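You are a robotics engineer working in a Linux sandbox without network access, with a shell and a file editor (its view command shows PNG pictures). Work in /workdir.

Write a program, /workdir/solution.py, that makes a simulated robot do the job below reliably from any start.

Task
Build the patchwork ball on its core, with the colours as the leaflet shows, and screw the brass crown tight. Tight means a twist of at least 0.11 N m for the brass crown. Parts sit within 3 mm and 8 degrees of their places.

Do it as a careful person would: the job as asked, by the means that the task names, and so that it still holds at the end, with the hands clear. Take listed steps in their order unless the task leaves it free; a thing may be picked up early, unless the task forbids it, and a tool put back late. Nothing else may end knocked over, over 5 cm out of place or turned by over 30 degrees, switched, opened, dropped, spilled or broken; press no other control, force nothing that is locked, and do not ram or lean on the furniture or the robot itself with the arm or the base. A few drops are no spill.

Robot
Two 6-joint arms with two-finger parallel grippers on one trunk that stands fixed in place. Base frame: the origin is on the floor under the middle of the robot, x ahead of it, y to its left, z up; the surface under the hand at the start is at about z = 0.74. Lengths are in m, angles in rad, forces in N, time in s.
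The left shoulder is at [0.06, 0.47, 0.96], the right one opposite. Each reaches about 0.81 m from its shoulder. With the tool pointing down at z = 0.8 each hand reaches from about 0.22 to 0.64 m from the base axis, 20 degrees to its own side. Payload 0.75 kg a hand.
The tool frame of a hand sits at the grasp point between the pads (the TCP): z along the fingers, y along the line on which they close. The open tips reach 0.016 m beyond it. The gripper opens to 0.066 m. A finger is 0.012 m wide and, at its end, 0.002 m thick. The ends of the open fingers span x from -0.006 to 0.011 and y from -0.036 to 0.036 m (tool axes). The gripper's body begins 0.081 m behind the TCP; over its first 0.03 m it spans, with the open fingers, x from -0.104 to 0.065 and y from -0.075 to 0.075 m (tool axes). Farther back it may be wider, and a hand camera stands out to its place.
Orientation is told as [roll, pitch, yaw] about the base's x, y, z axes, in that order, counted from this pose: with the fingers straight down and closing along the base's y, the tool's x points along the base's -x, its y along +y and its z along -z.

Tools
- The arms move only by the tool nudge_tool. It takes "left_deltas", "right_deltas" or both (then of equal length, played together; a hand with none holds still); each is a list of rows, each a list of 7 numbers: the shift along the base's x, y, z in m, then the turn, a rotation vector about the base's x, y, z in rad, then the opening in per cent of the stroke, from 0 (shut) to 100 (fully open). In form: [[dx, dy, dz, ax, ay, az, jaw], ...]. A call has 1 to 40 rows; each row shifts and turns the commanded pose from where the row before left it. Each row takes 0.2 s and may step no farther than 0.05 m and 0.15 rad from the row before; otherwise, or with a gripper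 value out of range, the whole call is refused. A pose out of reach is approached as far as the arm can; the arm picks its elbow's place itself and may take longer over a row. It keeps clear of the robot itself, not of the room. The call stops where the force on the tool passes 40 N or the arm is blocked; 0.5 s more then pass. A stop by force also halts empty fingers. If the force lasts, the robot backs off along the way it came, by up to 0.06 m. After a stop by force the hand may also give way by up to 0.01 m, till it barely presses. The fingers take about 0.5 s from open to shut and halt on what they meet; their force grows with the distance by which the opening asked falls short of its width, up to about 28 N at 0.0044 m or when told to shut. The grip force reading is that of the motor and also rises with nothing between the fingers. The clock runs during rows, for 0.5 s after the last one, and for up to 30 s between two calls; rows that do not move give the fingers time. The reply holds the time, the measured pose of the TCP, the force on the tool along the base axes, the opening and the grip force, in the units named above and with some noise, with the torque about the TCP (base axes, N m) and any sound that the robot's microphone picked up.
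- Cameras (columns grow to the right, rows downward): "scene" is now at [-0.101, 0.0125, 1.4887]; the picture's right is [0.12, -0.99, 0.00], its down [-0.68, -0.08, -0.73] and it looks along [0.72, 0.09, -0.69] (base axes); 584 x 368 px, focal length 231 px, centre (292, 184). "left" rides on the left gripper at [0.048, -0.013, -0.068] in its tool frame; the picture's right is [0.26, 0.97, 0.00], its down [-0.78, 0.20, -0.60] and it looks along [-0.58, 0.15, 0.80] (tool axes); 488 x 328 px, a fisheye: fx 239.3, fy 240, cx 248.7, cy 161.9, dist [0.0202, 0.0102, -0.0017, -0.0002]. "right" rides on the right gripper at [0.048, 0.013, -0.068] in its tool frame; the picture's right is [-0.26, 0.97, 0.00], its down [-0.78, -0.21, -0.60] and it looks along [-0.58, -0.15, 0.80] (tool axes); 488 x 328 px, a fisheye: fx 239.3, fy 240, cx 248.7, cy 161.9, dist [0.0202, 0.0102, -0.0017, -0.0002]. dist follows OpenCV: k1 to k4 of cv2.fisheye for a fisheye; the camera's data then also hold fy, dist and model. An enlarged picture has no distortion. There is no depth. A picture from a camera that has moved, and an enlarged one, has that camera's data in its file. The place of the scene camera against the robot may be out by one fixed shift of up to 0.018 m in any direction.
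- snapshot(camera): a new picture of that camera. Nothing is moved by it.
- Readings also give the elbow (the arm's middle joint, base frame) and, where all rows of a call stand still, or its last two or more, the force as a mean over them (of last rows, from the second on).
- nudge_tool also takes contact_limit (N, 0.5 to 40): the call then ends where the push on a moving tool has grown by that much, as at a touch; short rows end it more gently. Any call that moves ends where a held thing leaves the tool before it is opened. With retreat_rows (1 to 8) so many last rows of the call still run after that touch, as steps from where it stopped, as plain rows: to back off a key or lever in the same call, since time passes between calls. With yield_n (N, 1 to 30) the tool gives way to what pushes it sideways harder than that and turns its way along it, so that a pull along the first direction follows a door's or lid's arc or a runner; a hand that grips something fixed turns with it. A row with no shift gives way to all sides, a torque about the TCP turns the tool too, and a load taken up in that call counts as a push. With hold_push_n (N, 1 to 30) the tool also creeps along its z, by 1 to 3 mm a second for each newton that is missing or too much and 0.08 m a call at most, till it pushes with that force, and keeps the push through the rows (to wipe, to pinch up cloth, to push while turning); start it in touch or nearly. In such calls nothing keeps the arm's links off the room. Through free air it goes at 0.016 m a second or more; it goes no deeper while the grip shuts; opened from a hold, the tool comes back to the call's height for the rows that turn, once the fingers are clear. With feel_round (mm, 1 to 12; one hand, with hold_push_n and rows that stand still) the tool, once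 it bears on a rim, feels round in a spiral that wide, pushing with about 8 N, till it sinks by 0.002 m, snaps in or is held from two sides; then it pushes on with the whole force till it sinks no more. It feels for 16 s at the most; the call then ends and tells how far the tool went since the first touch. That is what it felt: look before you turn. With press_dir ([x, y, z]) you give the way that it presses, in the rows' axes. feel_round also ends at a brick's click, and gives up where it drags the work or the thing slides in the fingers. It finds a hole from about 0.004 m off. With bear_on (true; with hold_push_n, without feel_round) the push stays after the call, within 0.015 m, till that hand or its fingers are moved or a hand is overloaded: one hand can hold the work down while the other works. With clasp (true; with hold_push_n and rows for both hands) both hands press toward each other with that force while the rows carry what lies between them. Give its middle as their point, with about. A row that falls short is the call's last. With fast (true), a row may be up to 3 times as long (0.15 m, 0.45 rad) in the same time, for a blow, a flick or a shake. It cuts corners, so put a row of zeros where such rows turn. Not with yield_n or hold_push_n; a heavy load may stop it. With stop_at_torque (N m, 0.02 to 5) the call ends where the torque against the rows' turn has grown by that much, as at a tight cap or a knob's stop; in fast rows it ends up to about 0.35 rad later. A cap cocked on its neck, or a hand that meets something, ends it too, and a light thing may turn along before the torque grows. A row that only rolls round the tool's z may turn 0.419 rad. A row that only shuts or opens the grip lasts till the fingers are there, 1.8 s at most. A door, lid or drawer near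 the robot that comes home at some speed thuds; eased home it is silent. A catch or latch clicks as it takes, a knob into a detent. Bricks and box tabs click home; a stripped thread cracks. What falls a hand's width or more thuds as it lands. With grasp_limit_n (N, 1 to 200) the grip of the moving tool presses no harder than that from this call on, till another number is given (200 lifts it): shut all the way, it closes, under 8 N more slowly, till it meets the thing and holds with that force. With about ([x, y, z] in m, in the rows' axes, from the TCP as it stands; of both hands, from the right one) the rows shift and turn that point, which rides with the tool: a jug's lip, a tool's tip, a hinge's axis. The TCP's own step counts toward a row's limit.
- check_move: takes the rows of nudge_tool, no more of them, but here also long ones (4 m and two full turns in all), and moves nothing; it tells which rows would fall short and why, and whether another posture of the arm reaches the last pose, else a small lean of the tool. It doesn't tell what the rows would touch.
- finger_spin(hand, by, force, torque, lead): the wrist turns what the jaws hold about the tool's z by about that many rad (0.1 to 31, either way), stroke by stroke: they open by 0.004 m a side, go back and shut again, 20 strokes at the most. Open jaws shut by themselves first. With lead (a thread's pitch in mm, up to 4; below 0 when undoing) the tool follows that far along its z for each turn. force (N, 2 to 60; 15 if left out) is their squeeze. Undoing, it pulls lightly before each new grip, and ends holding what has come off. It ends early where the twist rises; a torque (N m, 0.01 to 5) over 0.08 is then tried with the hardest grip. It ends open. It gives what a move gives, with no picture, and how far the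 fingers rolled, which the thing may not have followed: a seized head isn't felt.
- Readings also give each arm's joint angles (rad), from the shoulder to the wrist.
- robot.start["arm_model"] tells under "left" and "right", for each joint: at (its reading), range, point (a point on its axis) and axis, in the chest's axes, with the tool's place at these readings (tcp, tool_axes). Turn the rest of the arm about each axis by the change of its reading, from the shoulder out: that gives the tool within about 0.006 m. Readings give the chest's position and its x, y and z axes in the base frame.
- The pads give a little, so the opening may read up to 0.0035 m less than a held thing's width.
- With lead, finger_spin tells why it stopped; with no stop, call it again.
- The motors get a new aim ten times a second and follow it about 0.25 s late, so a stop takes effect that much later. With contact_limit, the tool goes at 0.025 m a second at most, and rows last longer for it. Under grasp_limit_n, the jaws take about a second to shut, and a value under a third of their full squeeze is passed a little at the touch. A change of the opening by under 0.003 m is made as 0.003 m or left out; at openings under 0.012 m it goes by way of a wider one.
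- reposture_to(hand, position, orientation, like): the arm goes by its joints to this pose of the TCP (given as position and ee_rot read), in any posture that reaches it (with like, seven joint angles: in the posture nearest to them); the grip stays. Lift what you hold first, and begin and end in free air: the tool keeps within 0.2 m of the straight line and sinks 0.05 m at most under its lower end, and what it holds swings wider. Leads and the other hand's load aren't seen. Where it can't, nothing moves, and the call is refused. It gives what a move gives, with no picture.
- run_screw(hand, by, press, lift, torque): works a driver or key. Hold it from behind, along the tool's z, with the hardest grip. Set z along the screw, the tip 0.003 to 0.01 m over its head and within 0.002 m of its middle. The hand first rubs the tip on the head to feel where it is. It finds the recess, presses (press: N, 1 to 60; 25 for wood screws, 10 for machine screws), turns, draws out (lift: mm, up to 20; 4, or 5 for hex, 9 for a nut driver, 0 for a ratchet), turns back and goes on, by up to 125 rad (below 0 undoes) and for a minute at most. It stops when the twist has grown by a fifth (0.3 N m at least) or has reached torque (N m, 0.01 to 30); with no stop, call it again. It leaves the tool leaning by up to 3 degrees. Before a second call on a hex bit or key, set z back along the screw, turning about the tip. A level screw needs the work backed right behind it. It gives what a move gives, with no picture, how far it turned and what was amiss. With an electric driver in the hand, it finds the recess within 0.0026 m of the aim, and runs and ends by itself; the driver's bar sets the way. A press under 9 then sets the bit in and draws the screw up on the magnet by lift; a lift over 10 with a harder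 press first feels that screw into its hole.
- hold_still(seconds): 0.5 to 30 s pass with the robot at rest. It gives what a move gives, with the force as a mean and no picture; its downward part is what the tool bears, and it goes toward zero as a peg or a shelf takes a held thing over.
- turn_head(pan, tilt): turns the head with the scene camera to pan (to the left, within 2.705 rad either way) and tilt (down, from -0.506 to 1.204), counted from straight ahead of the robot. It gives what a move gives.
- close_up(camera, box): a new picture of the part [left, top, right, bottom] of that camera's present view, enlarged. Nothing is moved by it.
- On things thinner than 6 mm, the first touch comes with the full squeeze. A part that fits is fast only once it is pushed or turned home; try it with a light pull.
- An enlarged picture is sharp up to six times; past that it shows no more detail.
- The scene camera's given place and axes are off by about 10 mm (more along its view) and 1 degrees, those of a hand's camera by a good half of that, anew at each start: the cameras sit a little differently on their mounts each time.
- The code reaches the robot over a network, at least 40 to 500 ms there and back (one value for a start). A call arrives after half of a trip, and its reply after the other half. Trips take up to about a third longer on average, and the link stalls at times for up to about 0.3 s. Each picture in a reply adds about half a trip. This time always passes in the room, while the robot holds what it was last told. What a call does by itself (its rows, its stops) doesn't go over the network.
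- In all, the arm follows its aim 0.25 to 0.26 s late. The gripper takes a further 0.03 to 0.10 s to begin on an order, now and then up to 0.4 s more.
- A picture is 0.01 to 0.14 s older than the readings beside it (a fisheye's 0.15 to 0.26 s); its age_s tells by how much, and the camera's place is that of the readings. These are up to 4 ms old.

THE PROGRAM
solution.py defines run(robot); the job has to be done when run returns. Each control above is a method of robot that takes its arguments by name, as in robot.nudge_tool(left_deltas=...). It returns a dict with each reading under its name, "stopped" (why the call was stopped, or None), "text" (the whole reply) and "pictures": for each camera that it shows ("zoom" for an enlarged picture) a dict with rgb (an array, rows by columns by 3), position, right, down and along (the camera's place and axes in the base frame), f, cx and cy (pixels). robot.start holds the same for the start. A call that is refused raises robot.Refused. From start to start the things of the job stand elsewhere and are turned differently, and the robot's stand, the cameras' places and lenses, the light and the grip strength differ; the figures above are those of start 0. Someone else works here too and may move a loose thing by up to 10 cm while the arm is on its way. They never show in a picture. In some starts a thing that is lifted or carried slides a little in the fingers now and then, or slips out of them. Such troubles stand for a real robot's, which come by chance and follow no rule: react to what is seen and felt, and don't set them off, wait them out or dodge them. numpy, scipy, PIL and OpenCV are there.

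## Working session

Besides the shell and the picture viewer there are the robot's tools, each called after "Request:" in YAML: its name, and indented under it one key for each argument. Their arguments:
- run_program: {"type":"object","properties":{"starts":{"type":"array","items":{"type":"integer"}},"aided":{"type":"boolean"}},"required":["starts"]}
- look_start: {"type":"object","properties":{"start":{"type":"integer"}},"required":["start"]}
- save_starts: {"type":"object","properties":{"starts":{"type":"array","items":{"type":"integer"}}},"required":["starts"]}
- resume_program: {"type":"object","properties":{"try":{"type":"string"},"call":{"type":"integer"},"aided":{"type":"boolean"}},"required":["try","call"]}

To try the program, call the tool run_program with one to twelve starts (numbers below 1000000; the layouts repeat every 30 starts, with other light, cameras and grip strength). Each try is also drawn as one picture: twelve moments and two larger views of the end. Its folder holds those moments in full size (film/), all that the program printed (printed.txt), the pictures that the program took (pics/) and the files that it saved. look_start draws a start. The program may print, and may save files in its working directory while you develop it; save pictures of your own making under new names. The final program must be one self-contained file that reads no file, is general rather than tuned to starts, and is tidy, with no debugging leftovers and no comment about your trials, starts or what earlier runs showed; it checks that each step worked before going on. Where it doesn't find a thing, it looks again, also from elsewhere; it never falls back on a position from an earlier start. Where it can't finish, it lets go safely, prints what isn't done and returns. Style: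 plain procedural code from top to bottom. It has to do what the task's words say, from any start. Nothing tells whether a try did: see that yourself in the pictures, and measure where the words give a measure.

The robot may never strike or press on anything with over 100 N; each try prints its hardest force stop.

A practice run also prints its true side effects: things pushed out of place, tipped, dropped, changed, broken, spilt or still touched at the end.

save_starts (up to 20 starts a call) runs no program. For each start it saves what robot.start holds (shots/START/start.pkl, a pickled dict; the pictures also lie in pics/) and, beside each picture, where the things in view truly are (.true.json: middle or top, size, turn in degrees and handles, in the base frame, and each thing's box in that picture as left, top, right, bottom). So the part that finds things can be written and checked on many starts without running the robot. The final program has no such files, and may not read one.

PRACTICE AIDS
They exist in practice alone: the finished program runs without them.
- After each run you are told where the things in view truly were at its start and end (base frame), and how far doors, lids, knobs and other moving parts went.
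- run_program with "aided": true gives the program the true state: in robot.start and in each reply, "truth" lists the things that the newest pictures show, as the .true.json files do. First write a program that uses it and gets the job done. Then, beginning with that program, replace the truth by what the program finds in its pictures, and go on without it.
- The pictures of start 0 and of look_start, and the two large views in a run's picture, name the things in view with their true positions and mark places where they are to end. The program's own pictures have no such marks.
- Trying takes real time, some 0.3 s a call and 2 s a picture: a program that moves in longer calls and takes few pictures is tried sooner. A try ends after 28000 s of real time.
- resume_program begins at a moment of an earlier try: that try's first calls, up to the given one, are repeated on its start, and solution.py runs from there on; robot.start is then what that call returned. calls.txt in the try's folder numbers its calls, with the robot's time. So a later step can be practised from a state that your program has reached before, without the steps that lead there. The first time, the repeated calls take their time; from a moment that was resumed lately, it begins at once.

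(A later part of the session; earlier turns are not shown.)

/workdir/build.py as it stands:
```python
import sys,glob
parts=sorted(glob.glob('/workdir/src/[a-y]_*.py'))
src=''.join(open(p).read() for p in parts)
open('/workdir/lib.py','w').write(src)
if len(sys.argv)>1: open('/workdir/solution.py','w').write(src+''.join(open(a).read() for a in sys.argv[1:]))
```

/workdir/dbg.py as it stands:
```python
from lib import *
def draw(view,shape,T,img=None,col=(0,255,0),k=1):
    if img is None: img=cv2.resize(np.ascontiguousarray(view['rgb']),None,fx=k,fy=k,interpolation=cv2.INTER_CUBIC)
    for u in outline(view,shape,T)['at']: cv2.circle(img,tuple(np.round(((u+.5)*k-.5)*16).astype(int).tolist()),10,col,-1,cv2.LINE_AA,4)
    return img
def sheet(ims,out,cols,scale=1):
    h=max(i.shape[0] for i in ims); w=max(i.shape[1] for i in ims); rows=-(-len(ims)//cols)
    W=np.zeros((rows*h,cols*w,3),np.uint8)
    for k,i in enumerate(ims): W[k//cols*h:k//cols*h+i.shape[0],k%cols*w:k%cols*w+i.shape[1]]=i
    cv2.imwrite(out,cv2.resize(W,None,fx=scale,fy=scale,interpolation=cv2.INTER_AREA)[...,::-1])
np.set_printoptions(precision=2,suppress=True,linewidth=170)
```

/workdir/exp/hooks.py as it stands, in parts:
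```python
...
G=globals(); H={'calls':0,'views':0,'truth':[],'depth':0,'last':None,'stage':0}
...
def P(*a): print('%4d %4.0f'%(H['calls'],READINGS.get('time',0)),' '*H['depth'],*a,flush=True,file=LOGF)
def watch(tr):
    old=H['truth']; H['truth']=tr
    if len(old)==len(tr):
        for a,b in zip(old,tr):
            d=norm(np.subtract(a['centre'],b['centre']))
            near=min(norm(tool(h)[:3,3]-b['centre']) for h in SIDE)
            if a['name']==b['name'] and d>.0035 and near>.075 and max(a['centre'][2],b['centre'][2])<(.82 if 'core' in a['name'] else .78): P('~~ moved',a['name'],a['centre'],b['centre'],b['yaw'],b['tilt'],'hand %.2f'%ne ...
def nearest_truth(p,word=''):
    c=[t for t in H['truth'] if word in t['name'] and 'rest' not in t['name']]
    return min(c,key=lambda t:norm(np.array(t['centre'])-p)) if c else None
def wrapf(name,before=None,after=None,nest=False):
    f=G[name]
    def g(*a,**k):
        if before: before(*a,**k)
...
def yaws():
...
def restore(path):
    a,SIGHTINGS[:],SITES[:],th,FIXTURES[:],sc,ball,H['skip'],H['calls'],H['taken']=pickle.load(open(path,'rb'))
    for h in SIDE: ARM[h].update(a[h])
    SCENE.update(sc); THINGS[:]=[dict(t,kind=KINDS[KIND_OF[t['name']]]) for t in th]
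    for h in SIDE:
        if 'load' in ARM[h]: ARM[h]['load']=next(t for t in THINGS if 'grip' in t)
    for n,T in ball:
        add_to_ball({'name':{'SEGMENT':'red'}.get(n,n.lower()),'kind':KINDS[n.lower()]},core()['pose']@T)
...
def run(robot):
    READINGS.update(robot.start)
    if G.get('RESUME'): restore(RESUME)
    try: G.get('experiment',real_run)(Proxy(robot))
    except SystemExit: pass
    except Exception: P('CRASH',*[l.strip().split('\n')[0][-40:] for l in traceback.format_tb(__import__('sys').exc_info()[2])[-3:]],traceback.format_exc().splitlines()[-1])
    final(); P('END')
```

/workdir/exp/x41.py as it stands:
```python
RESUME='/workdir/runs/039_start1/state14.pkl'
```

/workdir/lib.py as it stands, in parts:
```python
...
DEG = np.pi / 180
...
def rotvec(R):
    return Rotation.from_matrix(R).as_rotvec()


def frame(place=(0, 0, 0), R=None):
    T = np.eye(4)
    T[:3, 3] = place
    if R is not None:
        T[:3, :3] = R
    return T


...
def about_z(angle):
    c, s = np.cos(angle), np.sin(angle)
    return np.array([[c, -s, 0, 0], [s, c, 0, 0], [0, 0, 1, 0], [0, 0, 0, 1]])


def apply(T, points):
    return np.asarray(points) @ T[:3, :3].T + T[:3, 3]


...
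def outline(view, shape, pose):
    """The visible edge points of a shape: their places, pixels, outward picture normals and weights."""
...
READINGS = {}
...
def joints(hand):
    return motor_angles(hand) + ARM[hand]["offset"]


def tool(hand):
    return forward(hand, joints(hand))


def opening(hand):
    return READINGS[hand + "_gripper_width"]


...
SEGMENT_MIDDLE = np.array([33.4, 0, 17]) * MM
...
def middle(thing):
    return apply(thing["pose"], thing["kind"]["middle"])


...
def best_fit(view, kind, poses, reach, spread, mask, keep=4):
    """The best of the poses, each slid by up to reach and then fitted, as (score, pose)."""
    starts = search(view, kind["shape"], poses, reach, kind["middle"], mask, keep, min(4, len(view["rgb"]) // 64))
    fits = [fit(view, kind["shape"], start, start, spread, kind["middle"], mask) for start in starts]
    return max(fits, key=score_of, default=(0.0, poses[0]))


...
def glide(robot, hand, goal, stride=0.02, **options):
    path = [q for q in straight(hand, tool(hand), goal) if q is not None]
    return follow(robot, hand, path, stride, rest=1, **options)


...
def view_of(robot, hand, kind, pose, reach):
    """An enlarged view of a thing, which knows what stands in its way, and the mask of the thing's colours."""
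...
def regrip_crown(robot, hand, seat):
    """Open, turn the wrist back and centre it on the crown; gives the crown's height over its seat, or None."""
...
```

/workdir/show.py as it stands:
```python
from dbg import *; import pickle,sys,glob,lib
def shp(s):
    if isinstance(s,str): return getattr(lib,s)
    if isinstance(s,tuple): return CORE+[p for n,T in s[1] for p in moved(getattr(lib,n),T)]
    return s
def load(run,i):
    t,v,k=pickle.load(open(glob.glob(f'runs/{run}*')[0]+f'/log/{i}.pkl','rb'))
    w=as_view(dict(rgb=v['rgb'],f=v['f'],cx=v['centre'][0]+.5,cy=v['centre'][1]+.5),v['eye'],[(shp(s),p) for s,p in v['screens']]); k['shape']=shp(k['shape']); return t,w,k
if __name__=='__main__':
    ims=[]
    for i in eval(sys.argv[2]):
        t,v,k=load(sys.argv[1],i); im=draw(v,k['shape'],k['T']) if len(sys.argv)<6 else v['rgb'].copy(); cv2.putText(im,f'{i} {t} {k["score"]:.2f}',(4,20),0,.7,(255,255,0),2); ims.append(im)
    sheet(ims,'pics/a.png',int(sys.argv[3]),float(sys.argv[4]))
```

```bash
cd /workdir && python3 - <<'EOF'
s=open('exp/hooks.py').read()
s=s.replace("""    old=H['truth']; H['truth']=tr
""","""    old=H['truth']; H['truth']=tr
    c=nearest_truth(np.zeros(3),'core')
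    if c:
        now={}
        for t in tr:
            d=(np.array(t['centre'])-c['centre'])*1e3
            if 'ball segment' in t['name'] and np.hypot(*d[:2])<40 and min(abs(d[2]+70-56.5),abs(d[2]+70-107.5))<3:
                now[round((d[2]+70)/50),round((np.arctan2(d[1],d[0])/DEG-c['yaw'])/60)%6]=(t['yaw']-c['yaw']+30)%60-30
        was=H.setdefault('yaws',{})
        if any(abs(now[k]-was[k])>2.5 for k in now if k in was): P('^^ yaws',*['%+.0f'%now[k] for k in sorted(now)],'core',c['centre'][:2],c['yaw'],c['tilt'],*[f.name for f in traceback.extract_stack()[-12:-2] if f.name not in('g','call','play','follow')]); was.update(now)
        for k in now: was.setdefault(k,now[k])
""")
s=s.replace("    if G.get('RESUME'): restore(RESUME)\n","    if G.get('RESUME'): restore(RESUME); watch(robot.start.get('truth',[])); P('START',yaws())\n")
open('exp/hooks.py','w').write(s)
open('exp/x41.py','w').write("RESUME='/workdir/runs/039_start1/state14.pkl'\ndef regrip_crown(*a): raise SystemExit\n")
EOF
python3 build.py exp/hooks.py exp/x41.py; grep -A22 "CHECKPOINT 13" runs/039_start1/log.txt | sed 's/  */ /g' | cut -c1-220
```

```text
 510 1164 CHECKPOINT 13
 510 1164 ===== fit_part red
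 510 1164 TAKE red right at [ 336.8 -276.7 758.8] lean 2 cost 0.5 q [ 0.6 0.4 2.1 -0. 0.6 2.4]
 512 1173 #118 look_at n3 0.58 [-3.4 -1.4 -1.2] [ 1.3 -0.4 0.2]
 514 1177 settle [0.6 1.1 0.3] 0 [0.6 1.1 0.3] 0.1
 516 1179 grip True w 44.1/43.3
 518 1181 #119 look_in_hand n1 0.58 [ 0.5 -1.6 -1.7] [-0.1 0.4 0.2]
 518 1181 THREAD
 520 1186 #120 check_core n1 0.55 [-2.4 -0.6 1.7] [-0.1 0.1 -0.6]
 522 1188 #121 look_in_hand n1 0.56 [ 0. 0. -0.1] [ 0. -0. 0.]
 527 1204 stirred 1.2,0.5|13(3) 0.2,1.4|8(3) 0.5,-0.2|5(2) 0.5,-0.2|2(2) 0.4,-0.4|0(2)
 528 1204 #122 look_in_hand n1 0.55 [ 0. -0. -0.] [0.4 0. 0.1]
 528 1204 stirred 0.2,-0.4|-3(2)
 528 1204 threaded (-60, 33)
 531 1207 #123 INSPECT [ 0.3 -0.8 22.9 -1.4 3.8 -3. ] | TRUE red b r 34 az 3 z 130 yaw -1 tilt 7
 531 1207 PRESS
 537 1232 stirred 0.1,-0.6|33(-1) 1.0,-3.2|26(2) 0.5,-0.6|18(1) 0.5,-0.6|11(3) -0.0,0.2|0(2)
 542 1245 #124 INSPECT [-0.6 0.7 5.8 -0.2 0.7 -2.3] | TRUE red b r 32 az -1 z 109 yaw -1 tilt 0
 542 1245 CHECKPOINT 14
 542 1245 TAKE crown right at [ 447.7 -376.9 755.5] lean 1 cost 0.0 q [ 0.2 0.5 1.9 -0. 0.7 -1.3]
 544 1252 #125 look_at n3 0.54 [ 2. -0.5 -1.3] [0.1 0.3 0.2]
 544 1252 any way ['0.53']
 546 1256 settle [ 1.5 -0.2 -1. ] 0 [ 1.5 -0.2 -1. ] 0.4
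```

Request:
resume_program:
  try: "runs/039_start1"
  call: 542
  aided: true

```text
start 1: the program ran to its end; ended at 1311 s after 26 calls; force stops 0; side effects: ball crown is still touched; picture: runs/041_start1/film.png
truly, at the start (base frame, m): ball core stand middle [0.724, 0.316, 0.81], turned 128.0 degrees; red ball segment middle [0.435, 0.249, 0.773], turned -154.0 degrees; blue ball segment middle [0.551, 0.217, 0.773], turned -154.0 degrees; cream ball segment middle [0.4, 0.321, 0.773], turned -154.0 degrees; red ball segment middle [0.481, 0.36, 0.773], turned -154.0 degrees; blue ball segment middle [0.516, 0.289, 0.773], turned -154.0 degrees; cream ball segment middle [0.471, 0.177, 0.773], turned -154.0 degrees; blue ball segment middle [0.558, -0.366, 0.761], turned -59.0 degrees; cream ball segment middle [0.703, -0.324, 0.761], turned -155.0 degrees; red ball segment middle [0.336, -0.275, 0.761], turned -69.0 degrees; blue ball segment middle [0.551, -0.083, 0.761], turned 131.0 degrees; cream ball segment middle [0.439, -0.268, 0.761], turned 27.0 degrees; red ball segment middle [0.382, -0.114, 0.761], turned 78.0 degrees; gold braid ring middle [0.57, -0.215, 0.768], turned -91.0 degrees; brass crown middle [0.386, 0.001, 0.756], turned 131.0 degrees; segment peg board middle [0.488, 0.275, 0.757], turned -64.0 degrees
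truly, at the end (base frame, m): ball core stand middle [0.288, 0.003, 0.81], turned 123.0 degrees; red ball segment middle [0.321, 0.003, 0.797], turned -4.0 degrees; blue ball segment middle [0.304, 0.033, 0.797], turned 59.0 degrees; blue ball segment middle [0.322, 0.004, 0.849], turned 0.0 degrees; cream ball segment middle [0.305, 0.032, 0.849], turned 59.0 degrees; red ball segment middle [0.305, -0.024, 0.849], turned -58.0 degrees; blue ball segment middle [0.255, 0.004, 0.849], turned 175.0 degrees; cream ball segment middle [0.271, -0.025, 0.849], turned -127.0 degrees; red ball segment middle [0.272, 0.032, 0.849], turned 117.0 degrees; gold braid ring middle [0.288, 0.002, 0.823], turned 171.0 degrees; brass crown middle [0.288, 0.003, 0.892], turned 121.0 degrees; segment peg board middle [0.482, 0.279, 0.757], turned -63.0 degrees; ring rest middle [0.57, -0.215, 0.752], turned -91.0 degrees
```

```bash
cd /workdir && d=$(ls -d runs/041*); echo $d; grep -E "START|\^\^|FINAL|CRASH" $d/log.txt | sed 's/  */ /g' | cut -c1-200
```

```text
runs/041_start1
 542 1245 START r-7 b-4 r-6 b-8 c-10 r-1 b-3 c-4
 568 1311 FINAL r-7 b-4 r-6 b-8 c-10 r-1 b-3 c-4 ([0.0, 0.0, 136.0], 121.0, 0, 'core', [0.288, 0.003], 123.0) cpu 2
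```

```bash
cd /workdir && echo "RESUME='/workdir/runs/039_start1/state13.pkl'
def screw_crown(*a): raise SystemExit" > exp/x41.py; python3 build.py exp/hooks.py exp/x41.py
```

```text
(no output)
```

Request:
resume_program:
  try: "runs/039_start1"
  call: 510
  aided: true

```text
start 1: the program ran to its end; ended at 1217 s after 24 calls; force stops 0; side effects: none; picture: runs/042_start1/film.png
truly, at the start (base frame, m): ball core stand middle [0.724, 0.316, 0.81], turned 128.0 degrees; red ball segment middle [0.435, 0.249, 0.773], turned -154.0 degrees; blue ball segment middle [0.551, 0.217, 0.773], turned -154.0 degrees; cream ball segment middle [0.4, 0.321, 0.773], turned -154.0 degrees; red ball segment middle [0.481, 0.36, 0.773], turned -154.0 degrees; blue ball segment middle [0.516, 0.289, 0.773], turned -154.0 degrees; cream ball segment middle [0.471, 0.177, 0.773], turned -154.0 degrees; blue ball segment middle [0.558, -0.366, 0.761], turned -59.0 degrees; cream ball segment middle [0.703, -0.324, 0.761], turned -155.0 degrees; red ball segment middle [0.336, -0.275, 0.761], turned -69.0 degrees; blue ball segment middle [0.551, -0.083, 0.761], turned 131.0 degrees; cream ball segment middle [0.439, -0.268, 0.761], turned 27.0 degrees; red ball segment middle [0.382, -0.114, 0.761], turned 78.0 degrees; gold braid ring middle [0.57, -0.215, 0.768], turned -91.0 degrees; brass crown middle [0.386, 0.001, 0.756], turned 131.0 degrees; segment peg board middle [0.488, 0.275, 0.757], turned -64.0 degrees
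truly, at the end (base frame, m): ball core stand middle [0.288, 0.003, 0.81], turned 124.0 degrees; red ball segment middle [0.255, 0.004, 0.797], turned 177.0 degrees; blue ball segment middle [0.271, -0.025, 0.797], turned -125.0 degrees; cream ball segment middle [0.305, -0.025, 0.797], turned -64.0 degrees; red ball segment middle [0.321, 0.003, 0.797], turned -4.0 degrees; blue ball segment middle [0.304, 0.033, 0.797], turned 59.0 degrees; cream ball segment middle [0.271, 0.032, 0.797], turned 118.0 degrees; blue ball segment middle [0.322, 0.005, 0.849], turned 3.0 degrees; cream ball segment middle [0.304, 0.032, 0.849], turned 61.0 degrees; red ball segment middle [0.306, -0.024, 0.849], turned -57.0 degrees; blue ball segment middle [0.255, 0.003, 0.849], turned 180.0 degrees; cream ball segment middle [0.272, -0.026, 0.849], turned -122.0 degrees; red ball segment middle [0.271, 0.031, 0.849], turned 121.0 degrees; gold braid ring middle [0.288, 0.003, 0.823], turned 171.0 degrees; brass crown middle [0.452, -0.378, 0.756], turned -60.0 degrees; ring rest middle [0.57, -0.215, 0.752], turned -91.0 degrees
```

```bash
cd /workdir && d=$(ls -d runs/042*); echo $d; grep -E "START|\^\^|FINAL|CRASH|PRESS|INSP|stirred" $d/log.txt | sed 's/  */ /g' | cut -c1-200
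```

```text
runs/042_start1
 510 1164 START r(off)z21 c-5 r-7 b-8 c-7 r-8 b-5 r+0 b-1 c+0 b-2 c-2
 529 1206 ^^ yaws -5 -7 -8 -7 -8 -5 +0 -2 -3 -1 -2 core [0.288, 0.004] 125.0 0 fit_part bring_to_seat thread_on stir_down stir
 530 1213 stirred 1.8,-0.5|13(3) 0.3,-1.1|7(3) -0.2,0.1|4(2) 0.5,-0.0|2(3) 1.0,0.3|2(6) 0.6,0.9|2(8) 0.8,0.6|2(8) 0.6,0.6|2(9)
 531 1213 stirred 0.4,0.7|-1(9)
 533 1214 ^^ yaws -6 -7 -9 -8 -8 -5 -3 -4 -6 -1 -1 -3 core [0.288, 0.003] 124.0 0 run run build_layer fit_part let_go glide
 534 1216 #5 INSPECT [ 0.1 0.7 6.5 -0.1 0.4 -0.9] | TRUE red b r 32 az -0 z 109 yaw -1 tilt 0
 534 1216 FINAL c-6 r-7 b-9 c-8 r-8 b-5 r-3 b-4 c-6 r-1 b-1 c-3 ([164.0, -381.0, -0.0], -60.0, 0, 'core', [0.288, 0.003], 124.0) cpu 4
```

```bash
cd /workdir && sed -n '/CHECKPOINT 7/,/CHECKPOINT 13/p' runs/039_start1/log.txt | grep -vE "look_at|settle|check_core|CHECKP|grip True|THREAD|any way" | sed 's/  */ /g' | cut -c1-200
```

```text
 336 776 ===== fit_part ring
 336 776 TAKE ring right at [ 567.2 -213.7 769.3] lean 0 cost 0.0 q [0.5 1. 0.9 0. 1.3 0. ]
 345 797 #78 look_in_hand n1 0.73 [ 0. 1.2 -1. ] [ 0.6 0.1 -0. ]
 349 806 #80 look_in_hand n1 0.69 [ 1.1 0. -0.6] [-0.1 -0. 0.1]
 353 818 stirred -2.1,1.5|10(2) -1.1,0.2|5(1) -0.4,1.4|4(2) 0.2,-0.6|1(1)
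 354 818 #81 look_in_hand n1 0.68 [-0.2 0.1 -0.1] [-0.3 0.6 -0. ]
 357 829 stirred 0.3,-0.6|4(1) 1.1,0.4|2(6) 1.2,0.5|2(3) 1.1,0.6|1(7)
 357 829 threaded (30, 40)
 360 832 #82 INSPECT [0.6 1.2 2.3 1. 0.1 0. ] | TRUE gold r 1 az -20 z 83 yaw -2 tilt 0
 360 832 ===== fit_part blue
 360 832 TAKE blue right at [ 560.9 -368.9 756. ] lean 15 cost 0.3 q [0.1 0.8 1.3 0.3 1. 1.5]
 368 849 #84 look_in_hand n1 0.62 [ 1.1 0.3 -3.9] [ 1.7 1.2 -1.2]
 372 856 #86 look_in_hand n1 0.61 [ 0.1 0. -0.1] [ 0.2 -0. -0. ]
 376 869 stirred -0.5,-1.1|11(2) -0.6,-0.9|6(3) -0.6,-1.2|4(1) 0.2,-0.2|1(2)
 377 869 #87 look_in_hand n1 0.61 [ 0.1 0.1 -0.1] [0.1 0.2 0.1]
 380 880 stirred 0.1,-0.1|30(2) -0.6,-0.8|18(2) -0.2,0.1|4(3) 0.3,0.1|1(6)
 380 880 threaded (0, 5)
 383 883 #88 INSPECT [ -0.3 -0.5 3.8 -0.4 0.5 -13.1] | TRUE blue r 33 az -5 z 109 yaw -13 tilt 0
 383 883 STRAIGHTEN -13.1
 386 894 #89 INSPECT [ -0.1 -1.1 0.8 0.5 0.2 -12.9] | TRUE blue r 33 az -5 z 109 yaw -13 tilt 0
 400 917 straightened left
 401 917 #90 INSPECT [ 0.2 0.1 0.2 0.6 -0. -0.9] | TRUE blue r 33 az 2 z 109 yaw 0 tilt 0
 401 917 ===== fit_part blue
 401 917 TAKE blue right at [550.5 -82.7 755.3] lean 35 cost 0.4 q [ 0.8 1.1 0.8 -0.7 1. 1.4]
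 410 936 #92 look_in_hand n1 0.69 [-2.6 1. -0.5] [ 2.2 -0.6 0.3]
 414 944 #94 look_in_hand n1 0.69 [0. 0. 0.] [ 0.1 -0.1 0. ]
 419 960 stirred -1.1,0.6|13(2) -0.2,1.4|9(2) 0.4,0.7|6(4) -0.0,-0.8|3(2) 0.2,-0.9|0(3)
 420 960 #95 look_in_hand n1 0.65 [-0.1 -0. 0.4] [-0.6 -1.1 -0.5]
 423 971 stirred 0.6,-0.4|29(3) 0.9,0.6|16(4) 0.2,0.6|3(4) 0.3,0.5|-1(3)
 423 971 threaded (180, 3)
 426 974 #96 INSPECT [ 0.7 -0.3 -0.9 -2.2 0.6 -0.3] | TRUE blue r 34 az 0 z 109 yaw 3 tilt 0
 426 974 ===== fit_part cream
 426 974 TAKE cream right at [ 439. -265.7 758.3] lean 16 cost 0.3 q [ 0.5 0.8 1.5 -0.1 1.2 -0.4]
 434 990 #98 look_in_hand n1 0.63 [ 0.2 0.1 -0. ] [ 0.2 0.2 -0.2]
 438 999 #100 look_in_hand n1 0.58 [ 0.1 -0. -0.2] [-0. 0. -0.4]
 443 1015 stirred 0.2,0.6|14(3) 1.3,-0.1|10(1) 0.3,-0.5|7(3) 0.4,-0.3|4(3) 0.2,-0.4|1(2)
 444 1015 #101 look_in_hand n1 0.60 [-0. -0. 0.] [-0.1 -0.1 0. ]
 445 1019 stirred 0.3,-0.4|4(2) 0.2,-0.3|1(2)
 445 1019 threaded (-120, 31)
 448 1022 #102 INSPECT [-0.5 -0.4 3.9 -1.6 1.7 0. ] | TRUE cream r 32 az -1 z 109 yaw 0 tilt 0
 448 1022 ===== fit_part cream
 448 1022 MAKE WAY
 448 1022 TAKE cream right at [ 700. -321. 759.] lean 24 cost 0.3 q [ 0.3 1.1 0.9 -0.2 0.8 -2.7]
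 456 1041 #104 look_in_hand n1 0.61 [ 1.1 -0.2 -0.2] [0.8 0.5 1.2]
 456 1041 SET DOWN
 461 1050 TAKE cream right at [ 459.6 -488.9 760.1] lean 1 cost 0.3 q [-0. 0.5 1.9 -0. 0.7 -0. ]
 469 1065 #107 look_in_hand n1 0.65 [-0.5 0. 0.2] [-0.4 0. -0.2]
 473 1074 #109 look_in_hand n1 0.66 [ 0.1 0. -0.1] [-0. -0.3 -0.4]
 481 1100 stirred 1.7,-0.4|14(4) -0.4,1.3|13(4) -4.1,0.1|11(-3) -0.6,1.5|10(0) -0.3,0.9|7(3) -0.3,0.8|4(1) -0.1,0.7|3(0) -0.1,0.8|-0(3)
 482 1100 #110 look_in_hand n1 0.65 [-0. 0. 0.1] [0.1 0. 0.1]
 484 1108 stirred -0.2,0.8|5(3) -0.3,0.7|2(2) -0.3,0.7|-2(3)
 484 1108 threaded (60, 26)
 487 1111 #111 INSPECT [ 0.3 1.3 6. -1.4 0.7 0.9] | TRUE cream r 33 az 2 z 109 yaw 1 tilt 0
 487 1111 ===== fit_part red
 487 1111 TAKE red right at [ 382.8 -114.9 756.1] lean 1 cost 0.5 q [ 0.8 0.7 1.5 0. 0.9 -0. ]
 495 1130 #113 look_in_hand n1 0.59 [-0.2 -1. -1.6] [-0.9 0.5 0.1]
 499 1137 #115 look_in_hand n1 0.57 [-0. -0. 0.] [-0.4 0.5 0.1]
 506 1160 stirred -0.2,-0.2|13(3) -1.5,-1.6|7(0) -0.8,-0.3|3(2) -0.9,0.1|2(4) -0.7,0.0|2(5) -0.9,0.4|2(6) -0.9,0.5|1(8)
 507 1160 #116 look_in_hand n1 0.55 [-0.1 -0.1 0.1] [0.5 0.3 0.2]
 507 1160 stirred -0.7,0.5|0(8)
 507 1160 threaded (120, 34)
 510 1164 #117 INSPECT [-0.9 -1.2 5.5 0.4 -1.1 1.1] | TRUE red b r 33 az 0 z 109 yaw 0 tilt 0
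```

```bash
cd /workdir && for r in 1 2 3 8 11 12; do echo -n "$r cc z: "; grep check_core runs/039_start$r/log.txt | sed 's/.*n1 [0-9.]* \[//; s/\].*//' | awk '{printf "%s ", $3}'; echo; done; grep "CHECKPOINT 9" runs/039_start3/log.txt; cat > exp/x42.py <<'EOF'
RESUME='/workdir/runs/039_start3/state9.pkl'
real_set_jaws=set_jaws
def set_jaws(robot,h,w):
    t=H['thing']
    view,mask=view_of(robot,h,t['kind'],t['pose'],0.012)
    sc,pose=best_fit(view,t['kind'],[t['pose']],0.006,[.02,.02,.01,.05,.05,.3],mask)
    P('in tool',apply(inv(tool(h))@pose,[[.0446,.025,.016],[.0446,-.025,.016]])*1e3,'w',opening(h),nearest_truth(middle(t),'blue'))
    real_set_jaws(robot,h,w)
    if w>opening(h)+.005 or w==0 or H.get('n',0)==2: raise SystemExit
    H['n']=H.get('n',0)+1
wrapf('take_hold',lambda r,h,t,g:H.update(thing=t))
EOF
python3 build.py exp/hooks.py exp/x42.py
```

```text
1 cc z: -1.2 0.4 0.7 -0.1 0.5 1.1 -0. 0.1 2.7 1. 1.4 1.6 1.7 1.3 1.7 1.7 
2 cc z: -0.1 -0.4 -0.1 0.7 -0. 0.6 3.6 0.7 2.1 2.4 2. 1.6 2.4 2.7 3. 3. 2.8 1.8 1.7 2.1 1.8 1.8 0.6 0.6 
3 cc z: -0.1 0.4 0.7 1.3 0.7 0.9 0.9 0.1 
8 cc z: 0.3 -0.1 1. 1.2 1. 1.6 1.6 0.2 -0. 0.1 
11 cc z: 0. 0.7 0.8 -0.1 0.8 1.1 2.1 0.2 0.7 0.5 1.7 1.7 1.1 0.3 
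12 cc z: -0.1 -0. 1.3 1.5 0.6 2.2 1.6 1.5 1.7 0.1 1.7 1.5 1.3 0.8 0.7 -0.3 1.4 1.5 0.4 1.1 1.6 
 304  790  CHECKPOINT 9
```

Request:
resume_program:
  try: "runs/039_start3"
  call: 304
  aided: true

```text
start 3: the program ran to its end; ended at 835 s after 20 calls; force stops 0; side effects: ball crown is still touched; picture: runs/043_start3/film.png
truly, at the start (base frame, m): ball core stand middle [0.564, -0.073, 0.81], turned -90.0 degrees; red ball segment middle [0.422, 0.231, 0.773], turned -163.0 degrees; blue ball segment middle [0.531, 0.18, 0.773], turned -163.0 degrees; cream ball segment middle [0.399, 0.308, 0.773], turned -163.0 degrees; red ball segment middle [0.485, 0.334, 0.773], turned -163.0 degrees; blue ball segment middle [0.508, 0.257, 0.773], turned -163.0 degrees; cream ball segment middle [0.445, 0.154, 0.773], turned -163.0 degrees; blue ball segment middle [0.442, 0.043, 0.761], turned -178.0 degrees; cream ball segment middle [0.533, -0.502, 0.761], turned -68.0 degrees; red ball segment middle [0.566, 0.043, 0.761], turned 23.0 degrees; blue ball segment middle [0.674, -0.055, 0.761], turned 5.0 degrees; cream ball segment middle [0.329, -0.055, 0.761], turned 46.0 degrees; red ball segment middle [0.534, -0.19, 0.761], turned 48.0 degrees; gold braid ring middle [0.756, -0.245, 0.768], turned -101.0 degrees; brass crown middle [0.66, 0.068, 0.756], turned -21.0 degrees; segment peg board middle [0.478, 0.248, 0.757], turned -73.0 degrees
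truly, at the end (base frame, m): ball core stand middle [0.312, -0.001, 0.81], turned -89.0 degrees; red ball segment middle [0.284, -0.018, 0.797], turned -148.0 degrees; blue ball segment middle [0.312, 0.032, 0.797], turned 90.0 degrees; cream ball segment middle [0.342, -0.017, 0.797], turned -29.0 degrees; red ball segment middle [0.341, 0.016, 0.797], turned 31.0 degrees; blue ball segment middle [0.313, -0.034, 0.797], turned -89.0 degrees; cream ball segment middle [0.284, 0.015, 0.797], turned 151.0 degrees; blue ball segment middle [0.34, 0.016, 0.849], turned 32.0 degrees; cream ball segment middle [0.533, -0.502, 0.761], turned -68.0 degrees; red ball segment middle [0.566, 0.043, 0.761], turned 23.0 degrees; blue ball segment middle [0.691, -0.052, 0.761], turned 44.0 degrees; cream ball segment middle [0.41, -0.266, 0.761], turned -179.0 degrees; red ball segment middle [0.534, -0.19, 0.761], turned 48.0 degrees; gold braid ring middle [0.312, -0.001, 0.823], turned 23.0 degrees; brass crown middle [0.661, 0.069, 0.756], turned -21.0 degrees; leaflet middle [0.835, 0.049, 0.873], turned -91.0 degrees
```

```bash
cd /workdir && d=$(ls -d runs/043*); cat $d/log.txt | sed 's/  */ /g' | cut -c1-200; ls $d/log; python3 show.py 043 "[0,1,2]" 3 1.0
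```

```text
 304 791 START c(off)z21 c(off)z21 b(off)z21 r(off)z21 r(off)z21 b+0 c+0 r+0 b-1 c+0 r+1 b+1
 304 791 ===== fit_part blue
 304 791 MAKE WAY
 304 791 TAKE blue right at [673.7 -61.8 757.2] lean 50 cost 0.5 q [ 0.6 1.2 0.8 0.1 0.3 -0.1]
 307 801 #0 look_at n3 0.68 [-2. -2.6 0.5] [-0.8 0.7 0.2]
 310 808 settle [-2.5 0.9 -0.9] 1 [-0.5 -0.8 0.8] 0.2
 311 808 #1 set_jaws n1 0.69 [0.4 0.2 0.2] [-0.4 -0.3 -0.2]
 311 808 in tool [[-13.9 21. 29.8]
 [ 1.9 -22.1 10.1]] w 0.0595 {'name': 'blue ball segment', 'centre': [0.674, -0.055, 0.761], 'size': [0.044, 0.054, 0.042], 'yaw': 5.0, 'tilt': 0, 'foot_top_z': [0.74, 0.782]}
 313 810 #2 set_jaws n1 0.30 [10.8 2.3 0.1] [-0.6 -0.7 -6.5]
 313 810 in tool [[-20.9 14.2 38.7]
 [ -2.3 -26.1 15.5]] w 0.0367 {'name': 'blue ball segment', 'centre': [0.691, -0.052, 0.761], 'size': [0.044, 0.054, 0.042], 'yaw': 44.0, 'tilt': 0, 'foot_top_z': [0.74, 0.783]}
 315 814 grip False w 36.7/43.3
 315 814 MAKE WAY
 315 814 TAKE blue right at [671.7 -64.4 757.7] lean 49 cost 0.4 q [ 0.6 1.2 0.8 0.1 0.3 -0.1]
 317 816 #3 look_at n3 0.28 [13. 4. -0.2] [-0.1 0.2 17.7]
 317 816 any way ['0.65', '0.24', '0.31', '0.35', '0.35']
 317 816 grip False w 36.7/44.7
 317 816 MAKE WAY
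 317 816 TAKE crown left at [659.6 61. 753.6] lean 49 cost 0.0 q [-0.6 1.2 0.9 -0.1 0.3 0.1]
 320 828 #4 look_at n3 0.61 [1. 0.9 0.7] [ 1.3 -0.2 0.8]
 322 832 settle [-0.6 -0.9 -0.7] 0 [-0.6 -0.9 -0.7] 0.4
 323 832 #5 set_jaws n1 0.44 [ 0.9 -0.8 -1.6] [-0.2 0.2 -0.1]
 323 832 in tool [[ -3.5 47.9 25. ]
 [-25.9 12.4 52.1]] w 0.0432 {'name': 'blue ball segment', 'centre': [0.691, -0.052, 0.761], 'size': [0.044, 0.054, 0.042], 'yaw': 44.0, 'tilt': 0, 'foot_top_z': [0.74, 0.783]}
 324 835 FINAL c(off)z21 c(off)z21 b(off)z21 r(off)z21 r(off)z21 b+0 c+0 r+0 b-1 c+0 r+1 b+1 ([349.0, 70.0, -0.0], -21.0, 0, 'core', [0.312, -0.001], -89.0) cpu 4
 324 835 END
0.pkl
1.pkl
2.pkl
3.pkl
4.pkl
5.pkl
```

View /workdir/pics/a.png

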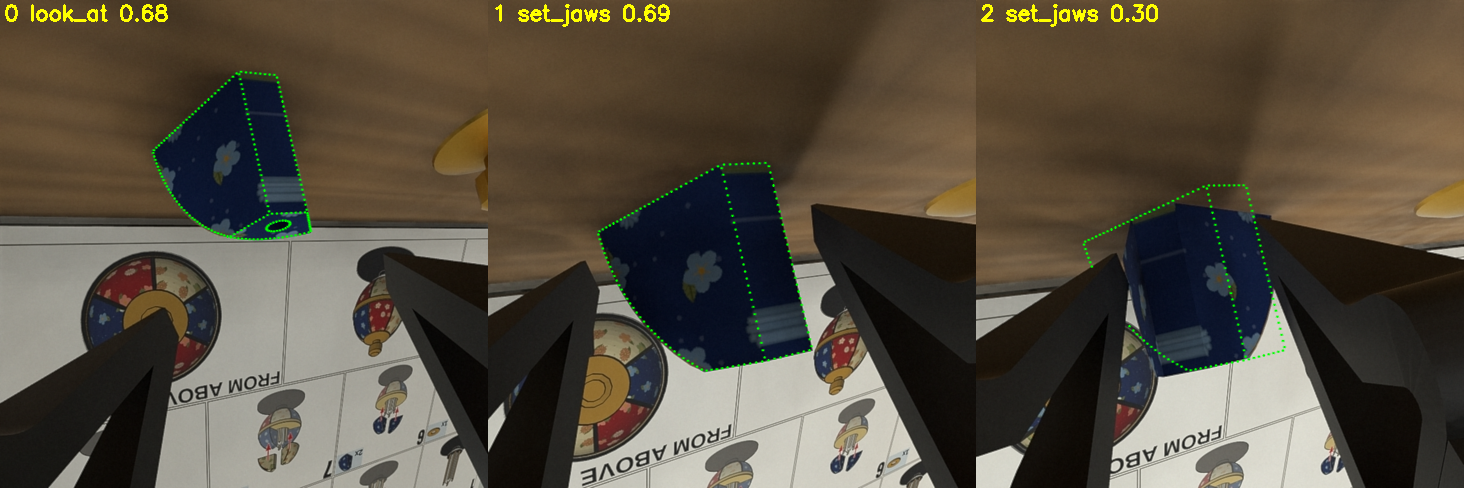

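```bash
cd /workdir && cat > exp/x42.py <<'EOF'
RESUME='/workdir/runs/039_start3/state9.pkl'
real_set_jaws=set_jaws
def set_jaws(robot,h,w):
    t=H['thing']; pose=t['pose']
    for w in (.053,.0495,.046,.0425,.039,.0355,0):
        real_set_jaws(robot,h,w)
        view,mask=view_of(robot,h,t['kind'],pose,0.012)
        sc,pose=best_fit(view,t['kind'],[pose@about_z(a*DEG) for a in (0,10,20)],0.008,[.02,.02,.01,.1,.1,.3],mask)
        n=nearest_truth(middle(t),'blue')
        P('in tool',apply(inv(tool(h))@pose,[.0446,-.025,.016])*1e3,'w',opening(h),READINGS[h+'_gripper_force'],n['centre'],n['yaw'],n['tilt'],tool(h)[:3,3]*1e3)
    raise SystemExit
wrapf('take_hold',lambda r,h,t,g:H.update(thing=t))
EOF
python3 build.py exp/hooks.py exp/x42.py
```

```text
(no output)
```

Request:
resume_program:
  try: "runs/039_start3"
  call: 304
  aided: true

```text
start 3: the program ran to its end; ended at 824 s after 20 calls; force stops 0; side effects: none; picture: runs/044_start3/film.png
truly, at the start (base frame, m): ball core stand middle [0.564, -0.073, 0.81], turned -90.0 degrees; red ball segment middle [0.422, 0.231, 0.773], turned -163.0 degrees; blue ball segment middle [0.531, 0.18, 0.773], turned -163.0 degrees; cream ball segment middle [0.399, 0.308, 0.773], turned -163.0 degrees; red ball segment middle [0.485, 0.334, 0.773], turned -163.0 degrees; blue ball segment middle [0.508, 0.257, 0.773], turned -163.0 degrees; cream ball segment middle [0.445, 0.154, 0.773], turned -163.0 degrees; blue ball segment middle [0.442, 0.043, 0.761], turned -178.0 degrees; cream ball segment middle [0.533, -0.502, 0.761], turned -68.0 degrees; red ball segment middle [0.566, 0.043, 0.761], turned 23.0 degrees; blue ball segment middle [0.674, -0.055, 0.761], turned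 5.0 degrees; cream ball segment middle [0.329, -0.055, 0.761], turned 46.0 degrees; red ball segment middle [0.534, -0.19, 0.761], turned 48.0 degrees; gold braid ring middle [0.756, -0.245, 0.768], turned -101.0 degrees; brass crown middle [0.66, 0.068, 0.756], turned -21.0 degrees; segment peg board middle [0.478, 0.248, 0.757], turned -73.0 degrees
truly, at the end (base frame, m): ball core stand middle [0.312, -0.001, 0.81], turned -89.0 degrees; red ball segment middle [0.284, -0.018, 0.797], turned -148.0 degrees; cream ball segment middle [0.342, -0.017, 0.797], turned -29.0 degrees; red ball segment middle [0.341, 0.016, 0.797], turned 31.0 degrees; blue ball segment middle [0.313, -0.034, 0.797], turned -89.0 degrees; blue ball segment middle [0.34, 0.016, 0.849], turned 32.0 degrees; red ball segment middle [0.566, 0.043, 0.761], turned 23.0 degrees; blue ball segment middle [0.713, -0.03, 0.761], turned 23.0 degrees; cream ball segment middle [0.41, -0.266, 0.761], turned -179.0 degrees; red ball segment middle [0.534, -0.19, 0.761], turned 48.0 degrees; gold braid ring middle [0.312, -0.001, 0.823], turned 23.0 degrees; brass crown middle [0.66, 0.068, 0.756], turned -21.0 degrees; ring rest middle [0.756, -0.246, 0.752], turned -101.0 degrees; leaflet middle [0.835, 0.049, 0.873], turned -91.0 degrees; segment peg board middle [0.471, 0.254, 0.757], turned -73.0 degrees
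```

```bash
cd /workdir && d=$(ls -d runs/044*); cat $d/log.txt | sed 's/  */ /g' | cut -c1-200 | grep -E "in tool|CRASH"; python3 show.py 044 "[1,2,3,4,5,6]" 3 0.9 raw
```

```text
 312 809 in tool [ 0.3 -21. 10.1] w 0.0526 0.2 [0.674, -0.055, 0.761] 5.0 0 [667.3 -75.4 763.8]
 314 811 in tool [ 0.2 -21.5 10.2] w 0.0497 0.0 [0.674, -0.055, 0.761] 5.0 0 [666.8 -75.1 763.8]
 316 814 in tool [ -3.6 -19.3 14.8] w 0.0456 0.1 [0.673, -0.053, 0.761] 5.0 0 [666. -73.9 764.1]
 318 816 in tool [ -3.9 -23.5 15.2] w 0.0426 0.2 [0.677, -0.052, 0.761] 17.0 0 [665.9 -74. 764.2]
 320 818 in tool [-13.1 -26.1 26.5] w 0.0386 0.1 [0.679, -0.054, 0.761] 17.0 0 [665.9 -73.8 764.6]
 322 821 in tool [-56.4 -24.6 77. ] w 0.0357 0.1 [0.679, -0.053, 0.761] 17.0 0 [665.9 -74. 765.2]
 324 823 in tool [-108.3 -26.1 136.8] w 0.0 23.0 [0.713, -0.03, 0.761] 23.0 0 [665. -72.6 765.5]
```

View /workdir/pics/a.png

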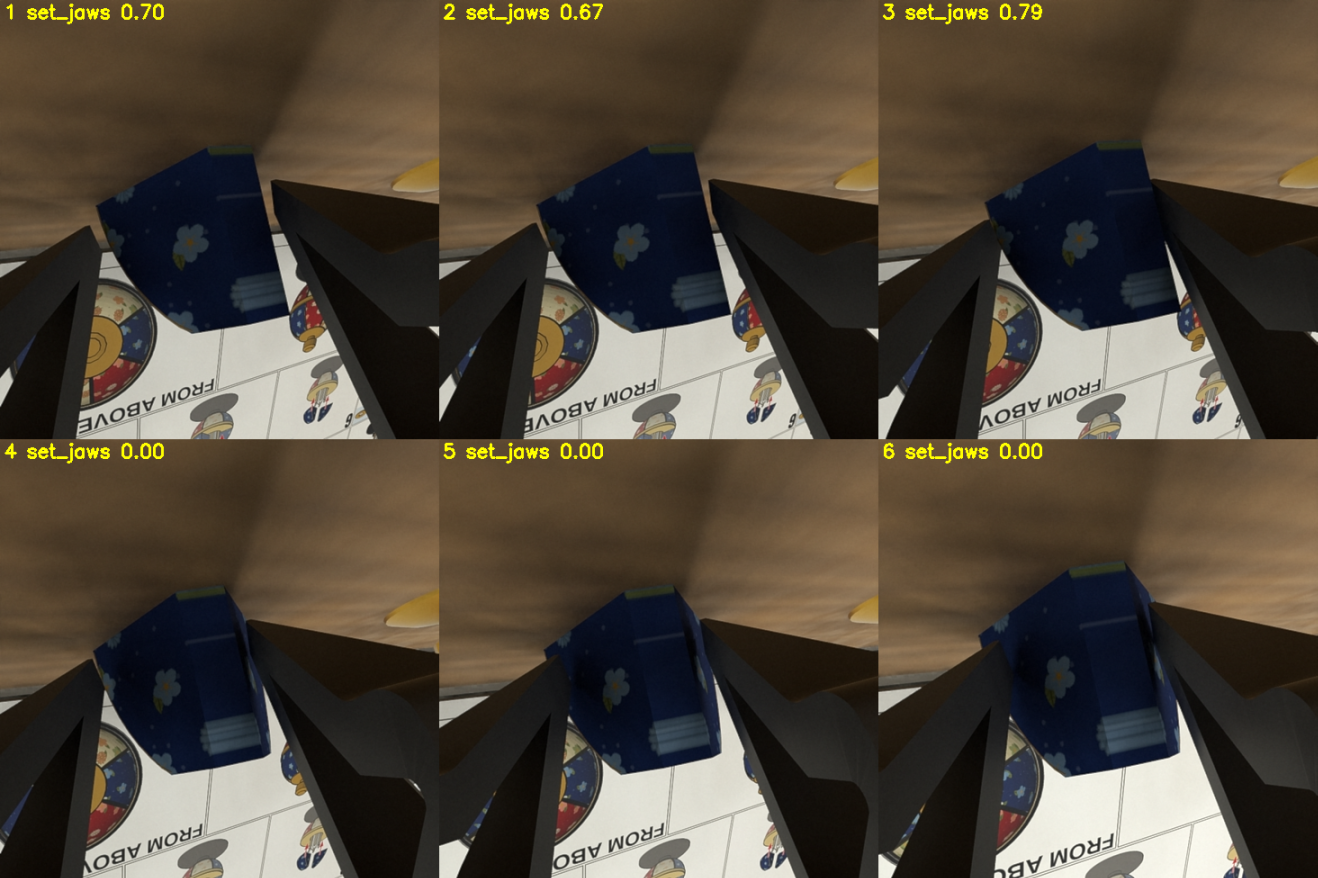

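```bash
cd /workdir && cat > t2.py <<'EOF'
import pickle,glob,numpy as np
np.set_printoptions(precision=1,suppress=True,linewidth=200)
for d in sorted(glob.glob('runs/039*')):
    A=pickle.load(open(d+'/state1.pkl','rb'))[0]
    print(d[-8:],*[(h[0],A[h]['learned'][6:9]*1e3,np.degrees(A[h]['learned'][9:]),A[h]['first mount'][:3,3]*1e3) for h in A])
from show import *
ims=[]
for i in (1,2,3):
    t,v,k=load('044',i); im=draw(v,k['shape'],k['T']); v2=dict(v,rgb=im,screens=[]); im=draw(v2,*v['screens'][0]); ims.append(im)
    print(i,k['score'],apply(k['T'],SEGMENT_MIDDLE)*1e3,np.degrees(rotvec(k['T'][:3,:3])),len(outline(v,k['shape'],k['T'])['at']))
sheet(ims,'pics/a.png',3,1.1)
EOF
python3 t2.py | sed 's/array//g'; grep -h "mount" runs/039_start3/log.txt
```

```text
9_start1 ('l', ([ 0.2, -0.2, -1.6]), ([-0. ,  0. ,  0.1]), ([ 44.8, -13.6, -61. ])) ('r', ([-0.5,  0.7, -1.2]), ([0.5, 0.2, 0.1]), ([ 44.2,  10.3, -62. ]))
_start11 ('l', ([ 0.4,  0.4, -1.6]), ([ 0.3, -0. , -0.2]), ([ 46.4, -14.7, -69.5])) ('r', ([-0.6, -0. , -1.4]), ([0.2, 0.2, 0.2]), ([ 44.1,   9.8, -61.1]))
_start12 ('l', ([ 0.2, -0.9, -0.5]), ([ 0. , -0.1, -0.1]), ([ 48.2, -12. , -69.8])) ('r', ([-0. , -0.9, -0.4]), ([ 0. , -0.1, -0.1]), ([ 50.9,  16.9, -68.2]))
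9_start2 ('l', ([ 0.5,  0.8, -2.7]), ([ 0.1, -0.1, -0. ]), ([ 54.3, -16.3, -70. ])) ('r', ([-0.1, -1.7,  0.4]), ([-0.1,  0.1,  0. ]), ([ 44.2,   6.7, -67.6]))
9_start3 ('l', ([ 0.3,  0. , -1.5]), ([ 0.2, -0. ,  0.2]), ([ 39.4, -15. , -64.3])) ('r', ([-0.2,  0.4, -2. ]), ([ 0.3, -0. ,  0. ]), ([ 52.9,  12.4, -80.5]))
9_start8 ('l', ([-0. , -0.3, -1.8]), ([-0.1,  0.1, -0.1]), ([ 52.5, -10.6, -64.2])) ('r', ([-0.3,  0.2, -1.8]), ([ 0.3, -0.1,  0.2]), ([ 46.2,  16.9, -68.2]))
1 0.6981729147569689 [672.06 -64.43 757.77] [-0.78  0.54  5.05] 145
2 0.674355332967881 [672.08 -64.41 757.83] [-0.6   0.56  4.66] 110
3 0.7932099567030625 [672.19 -59.62 757.81] [-0.48  0.61 11.4 ] 59
   1    0  mount 0.69
   2    0  mount 0.71
```

View /workdir/pics/a.png

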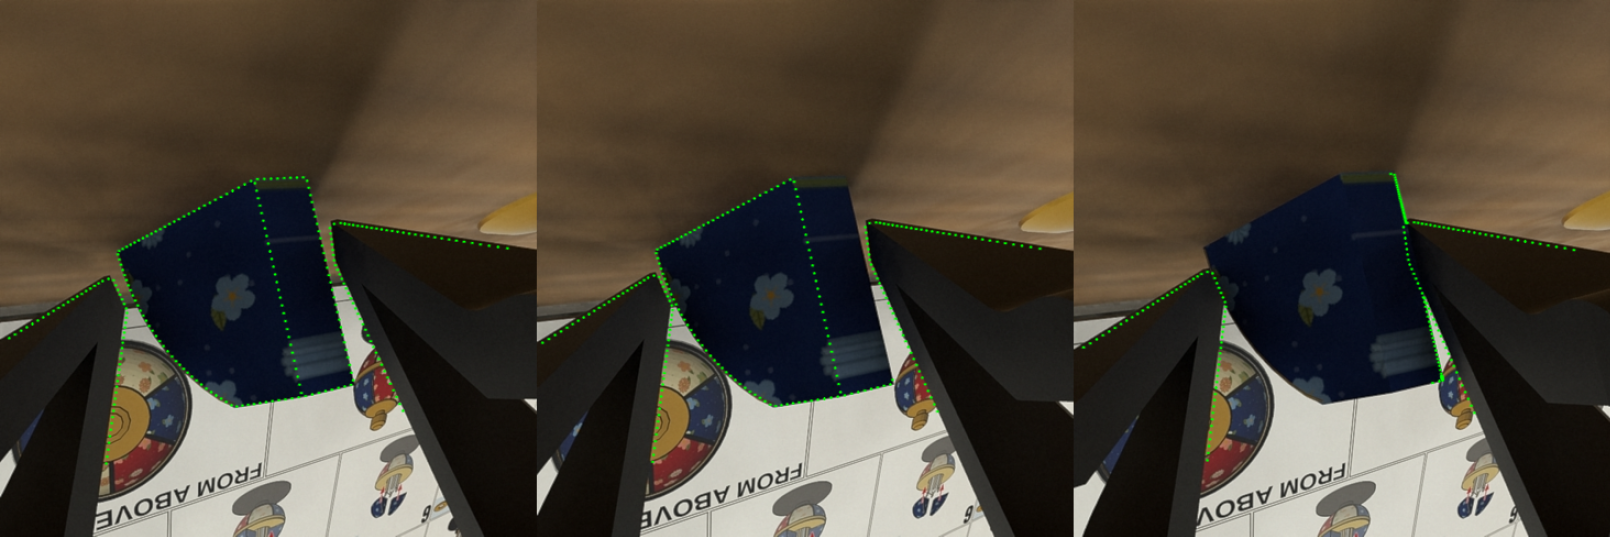

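```bash
cd /workdir && cat > exp/x42.py <<'EOF'
RESUME='/workdir/runs/039_start3/state9.pkl'
real_settle=settle
def settle(robot,h,goal,*a):
    if not a:
        d=goal[:3,2]*[1,1,0]; goal=frame(0.005*d/norm(d))@goal
        glide(robot,h,goal,0.004)
    real_settle(robot,h,goal,*a); P('q',joints(h)*57.3)
STOP=10
EOF
python3 build.py exp/hooks.py exp/x42.py
```

```text
(no output)
```

Request:
resume_program:
  try: "runs/039_start3"
  call: 304
  aided: true

```text
start 3: the program ran to its end; ended at 918 s after 59 calls; force stops 0; side effects: none; picture: runs/045_start3/film.png
truly, at the start (base frame, m): ball core stand middle [0.564, -0.073, 0.81], turned -90.0 degrees; red ball segment middle [0.422, 0.231, 0.773], turned -163.0 degrees; blue ball segment middle [0.531, 0.18, 0.773], turned -163.0 degrees; cream ball segment middle [0.399, 0.308, 0.773], turned -163.0 degrees; red ball segment middle [0.485, 0.334, 0.773], turned -163.0 degrees; blue ball segment middle [0.508, 0.257, 0.773], turned -163.0 degrees; cream ball segment middle [0.445, 0.154, 0.773], turned -163.0 degrees; blue ball segment middle [0.442, 0.043, 0.761], turned -178.0 degrees; cream ball segment middle [0.533, -0.502, 0.761], turned -68.0 degrees; red ball segment middle [0.566, 0.043, 0.761], turned 23.0 degrees; blue ball segment middle [0.674, -0.055, 0.761], turned 5.0 degrees; cream ball segment middle [0.329, -0.055, 0.761], turned 46.0 degrees; red ball segment middle [0.534, -0.19, 0.761], turned 48.0 degrees; gold braid ring middle [0.756, -0.245, 0.768], turned -101.0 degrees; brass crown middle [0.66, 0.068, 0.756], turned -21.0 degrees; segment peg board middle [0.478, 0.248, 0.757], turned -73.0 degrees
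truly, at the end (base frame, m): ball core stand middle [0.312, -0.001, 0.81], turned -89.0 degrees; red ball segment middle [0.284, -0.018, 0.797], turned -148.0 degrees; blue ball segment middle [0.312, 0.032, 0.797], turned 90.0 degrees; cream ball segment middle [0.342, -0.017, 0.797], turned -29.0 degrees; red ball segment middle [0.341, 0.016, 0.797], turned 31.0 degrees; blue ball segment middle [0.313, -0.034, 0.797], turned -89.0 degrees; cream ball segment middle [0.284, 0.015, 0.797], turned 151.0 degrees; blue ball segment middle [0.34, 0.016, 0.849], turned 32.0 degrees; red ball segment middle [0.566, 0.043, 0.761], turned 23.0 degrees; blue ball segment middle [0.284, -0.017, 0.849], turned -151.0 degrees; cream ball segment middle [0.41, -0.266, 0.761], turned -179.0 degrees; red ball segment middle [0.534, -0.19, 0.761], turned 48.0 degrees; gold braid ring middle [0.312, -0.001, 0.823], turned 23.0 degrees; brass crown middle [0.66, 0.068, 0.756], turned -21.0 degrees; segment peg board middle [0.471, 0.254, 0.757], turned -73.0 degrees
```

```bash
cd /workdir && d=$(ls -d runs/045*); cat $d/log.txt | sed 's/  */ /g' | cut -c1-160 | head -24
```

```text
 304 791 START c(off)z21 c(off)z21 b(off)z21 r(off)z21 r(off)z21 b+0 c+0 r+0 c+0 r+1 b+1
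 304 791 ===== fit_part blue
 304 791 MAKE WAY
 304 791 TAKE blue right at [673.7 -61.8 757.2] lean 50 cost 0.5 q [ 0.6 1.2 0.8 0.1 0.3 -0.1]
 307 801 #0 look_at n3 0.68 [-2. -2.8 0.5] [-0.8 0.8 0.1]
 310 807 settle [-1.5 0. -1.2] 0 [-1.5 0. -1.2] 0.4
 310 807 q [32.6 69.2 42.9 4.5 18.9 -5.7]
 312 810 grip True w 43.6/43.3
 314 812 #1 look_in_hand n1 0.71 [-0.7 1.3 0.4] [-0.3 0.4 -0.5]
 314 812 SET DOWN
 315 812 !! nudge_tool [('stopped', 'stopped in row 16 (right hand): the held thing left the tool; the commanded pose is now the measured one')]
 323 825 found [('blue', [466, -386])]
 323 825 TAKE blue right at [ 466.6 -386.8 755.9] lean 15 cost 0.3 q [0.1 0.7 1.6 0.1 1.1 0.5]
 325 836 #2 look_at n3 0.63 [-3.8 3.9 1.4] [ 0.7 -0.9 -1.5]
 329 844 settle [1.2 1.6 1.9] 1 [ 1.5 -0.5 -0. ] 0.4
 329 844 q [ 9.1 38.8 94.1 9.7 59.3 29.8]
 331 848 grip True w 44.3/45.7
 333 850 #3 look_in_hand n1 0.62 [ 0.5 1.1 -3.1] [ 1. 0.3 -0.2]
 333 850 THREAD
 335 858 #4 check_core n1 0.70 [-0.3 1. -0. ] [ 0.1 -0. 0.4]
 337 862 #5 look_in_hand n1 0.66 [ 0. 0.2 -0.3] [0. 0.1 0.3]
 337 862 threaded None
 337 862 SET DOWN
 339 870 settle [-0.5 -0.1 -1.8] 0 [-0.5 -0.1 -1.8] 0.5
```

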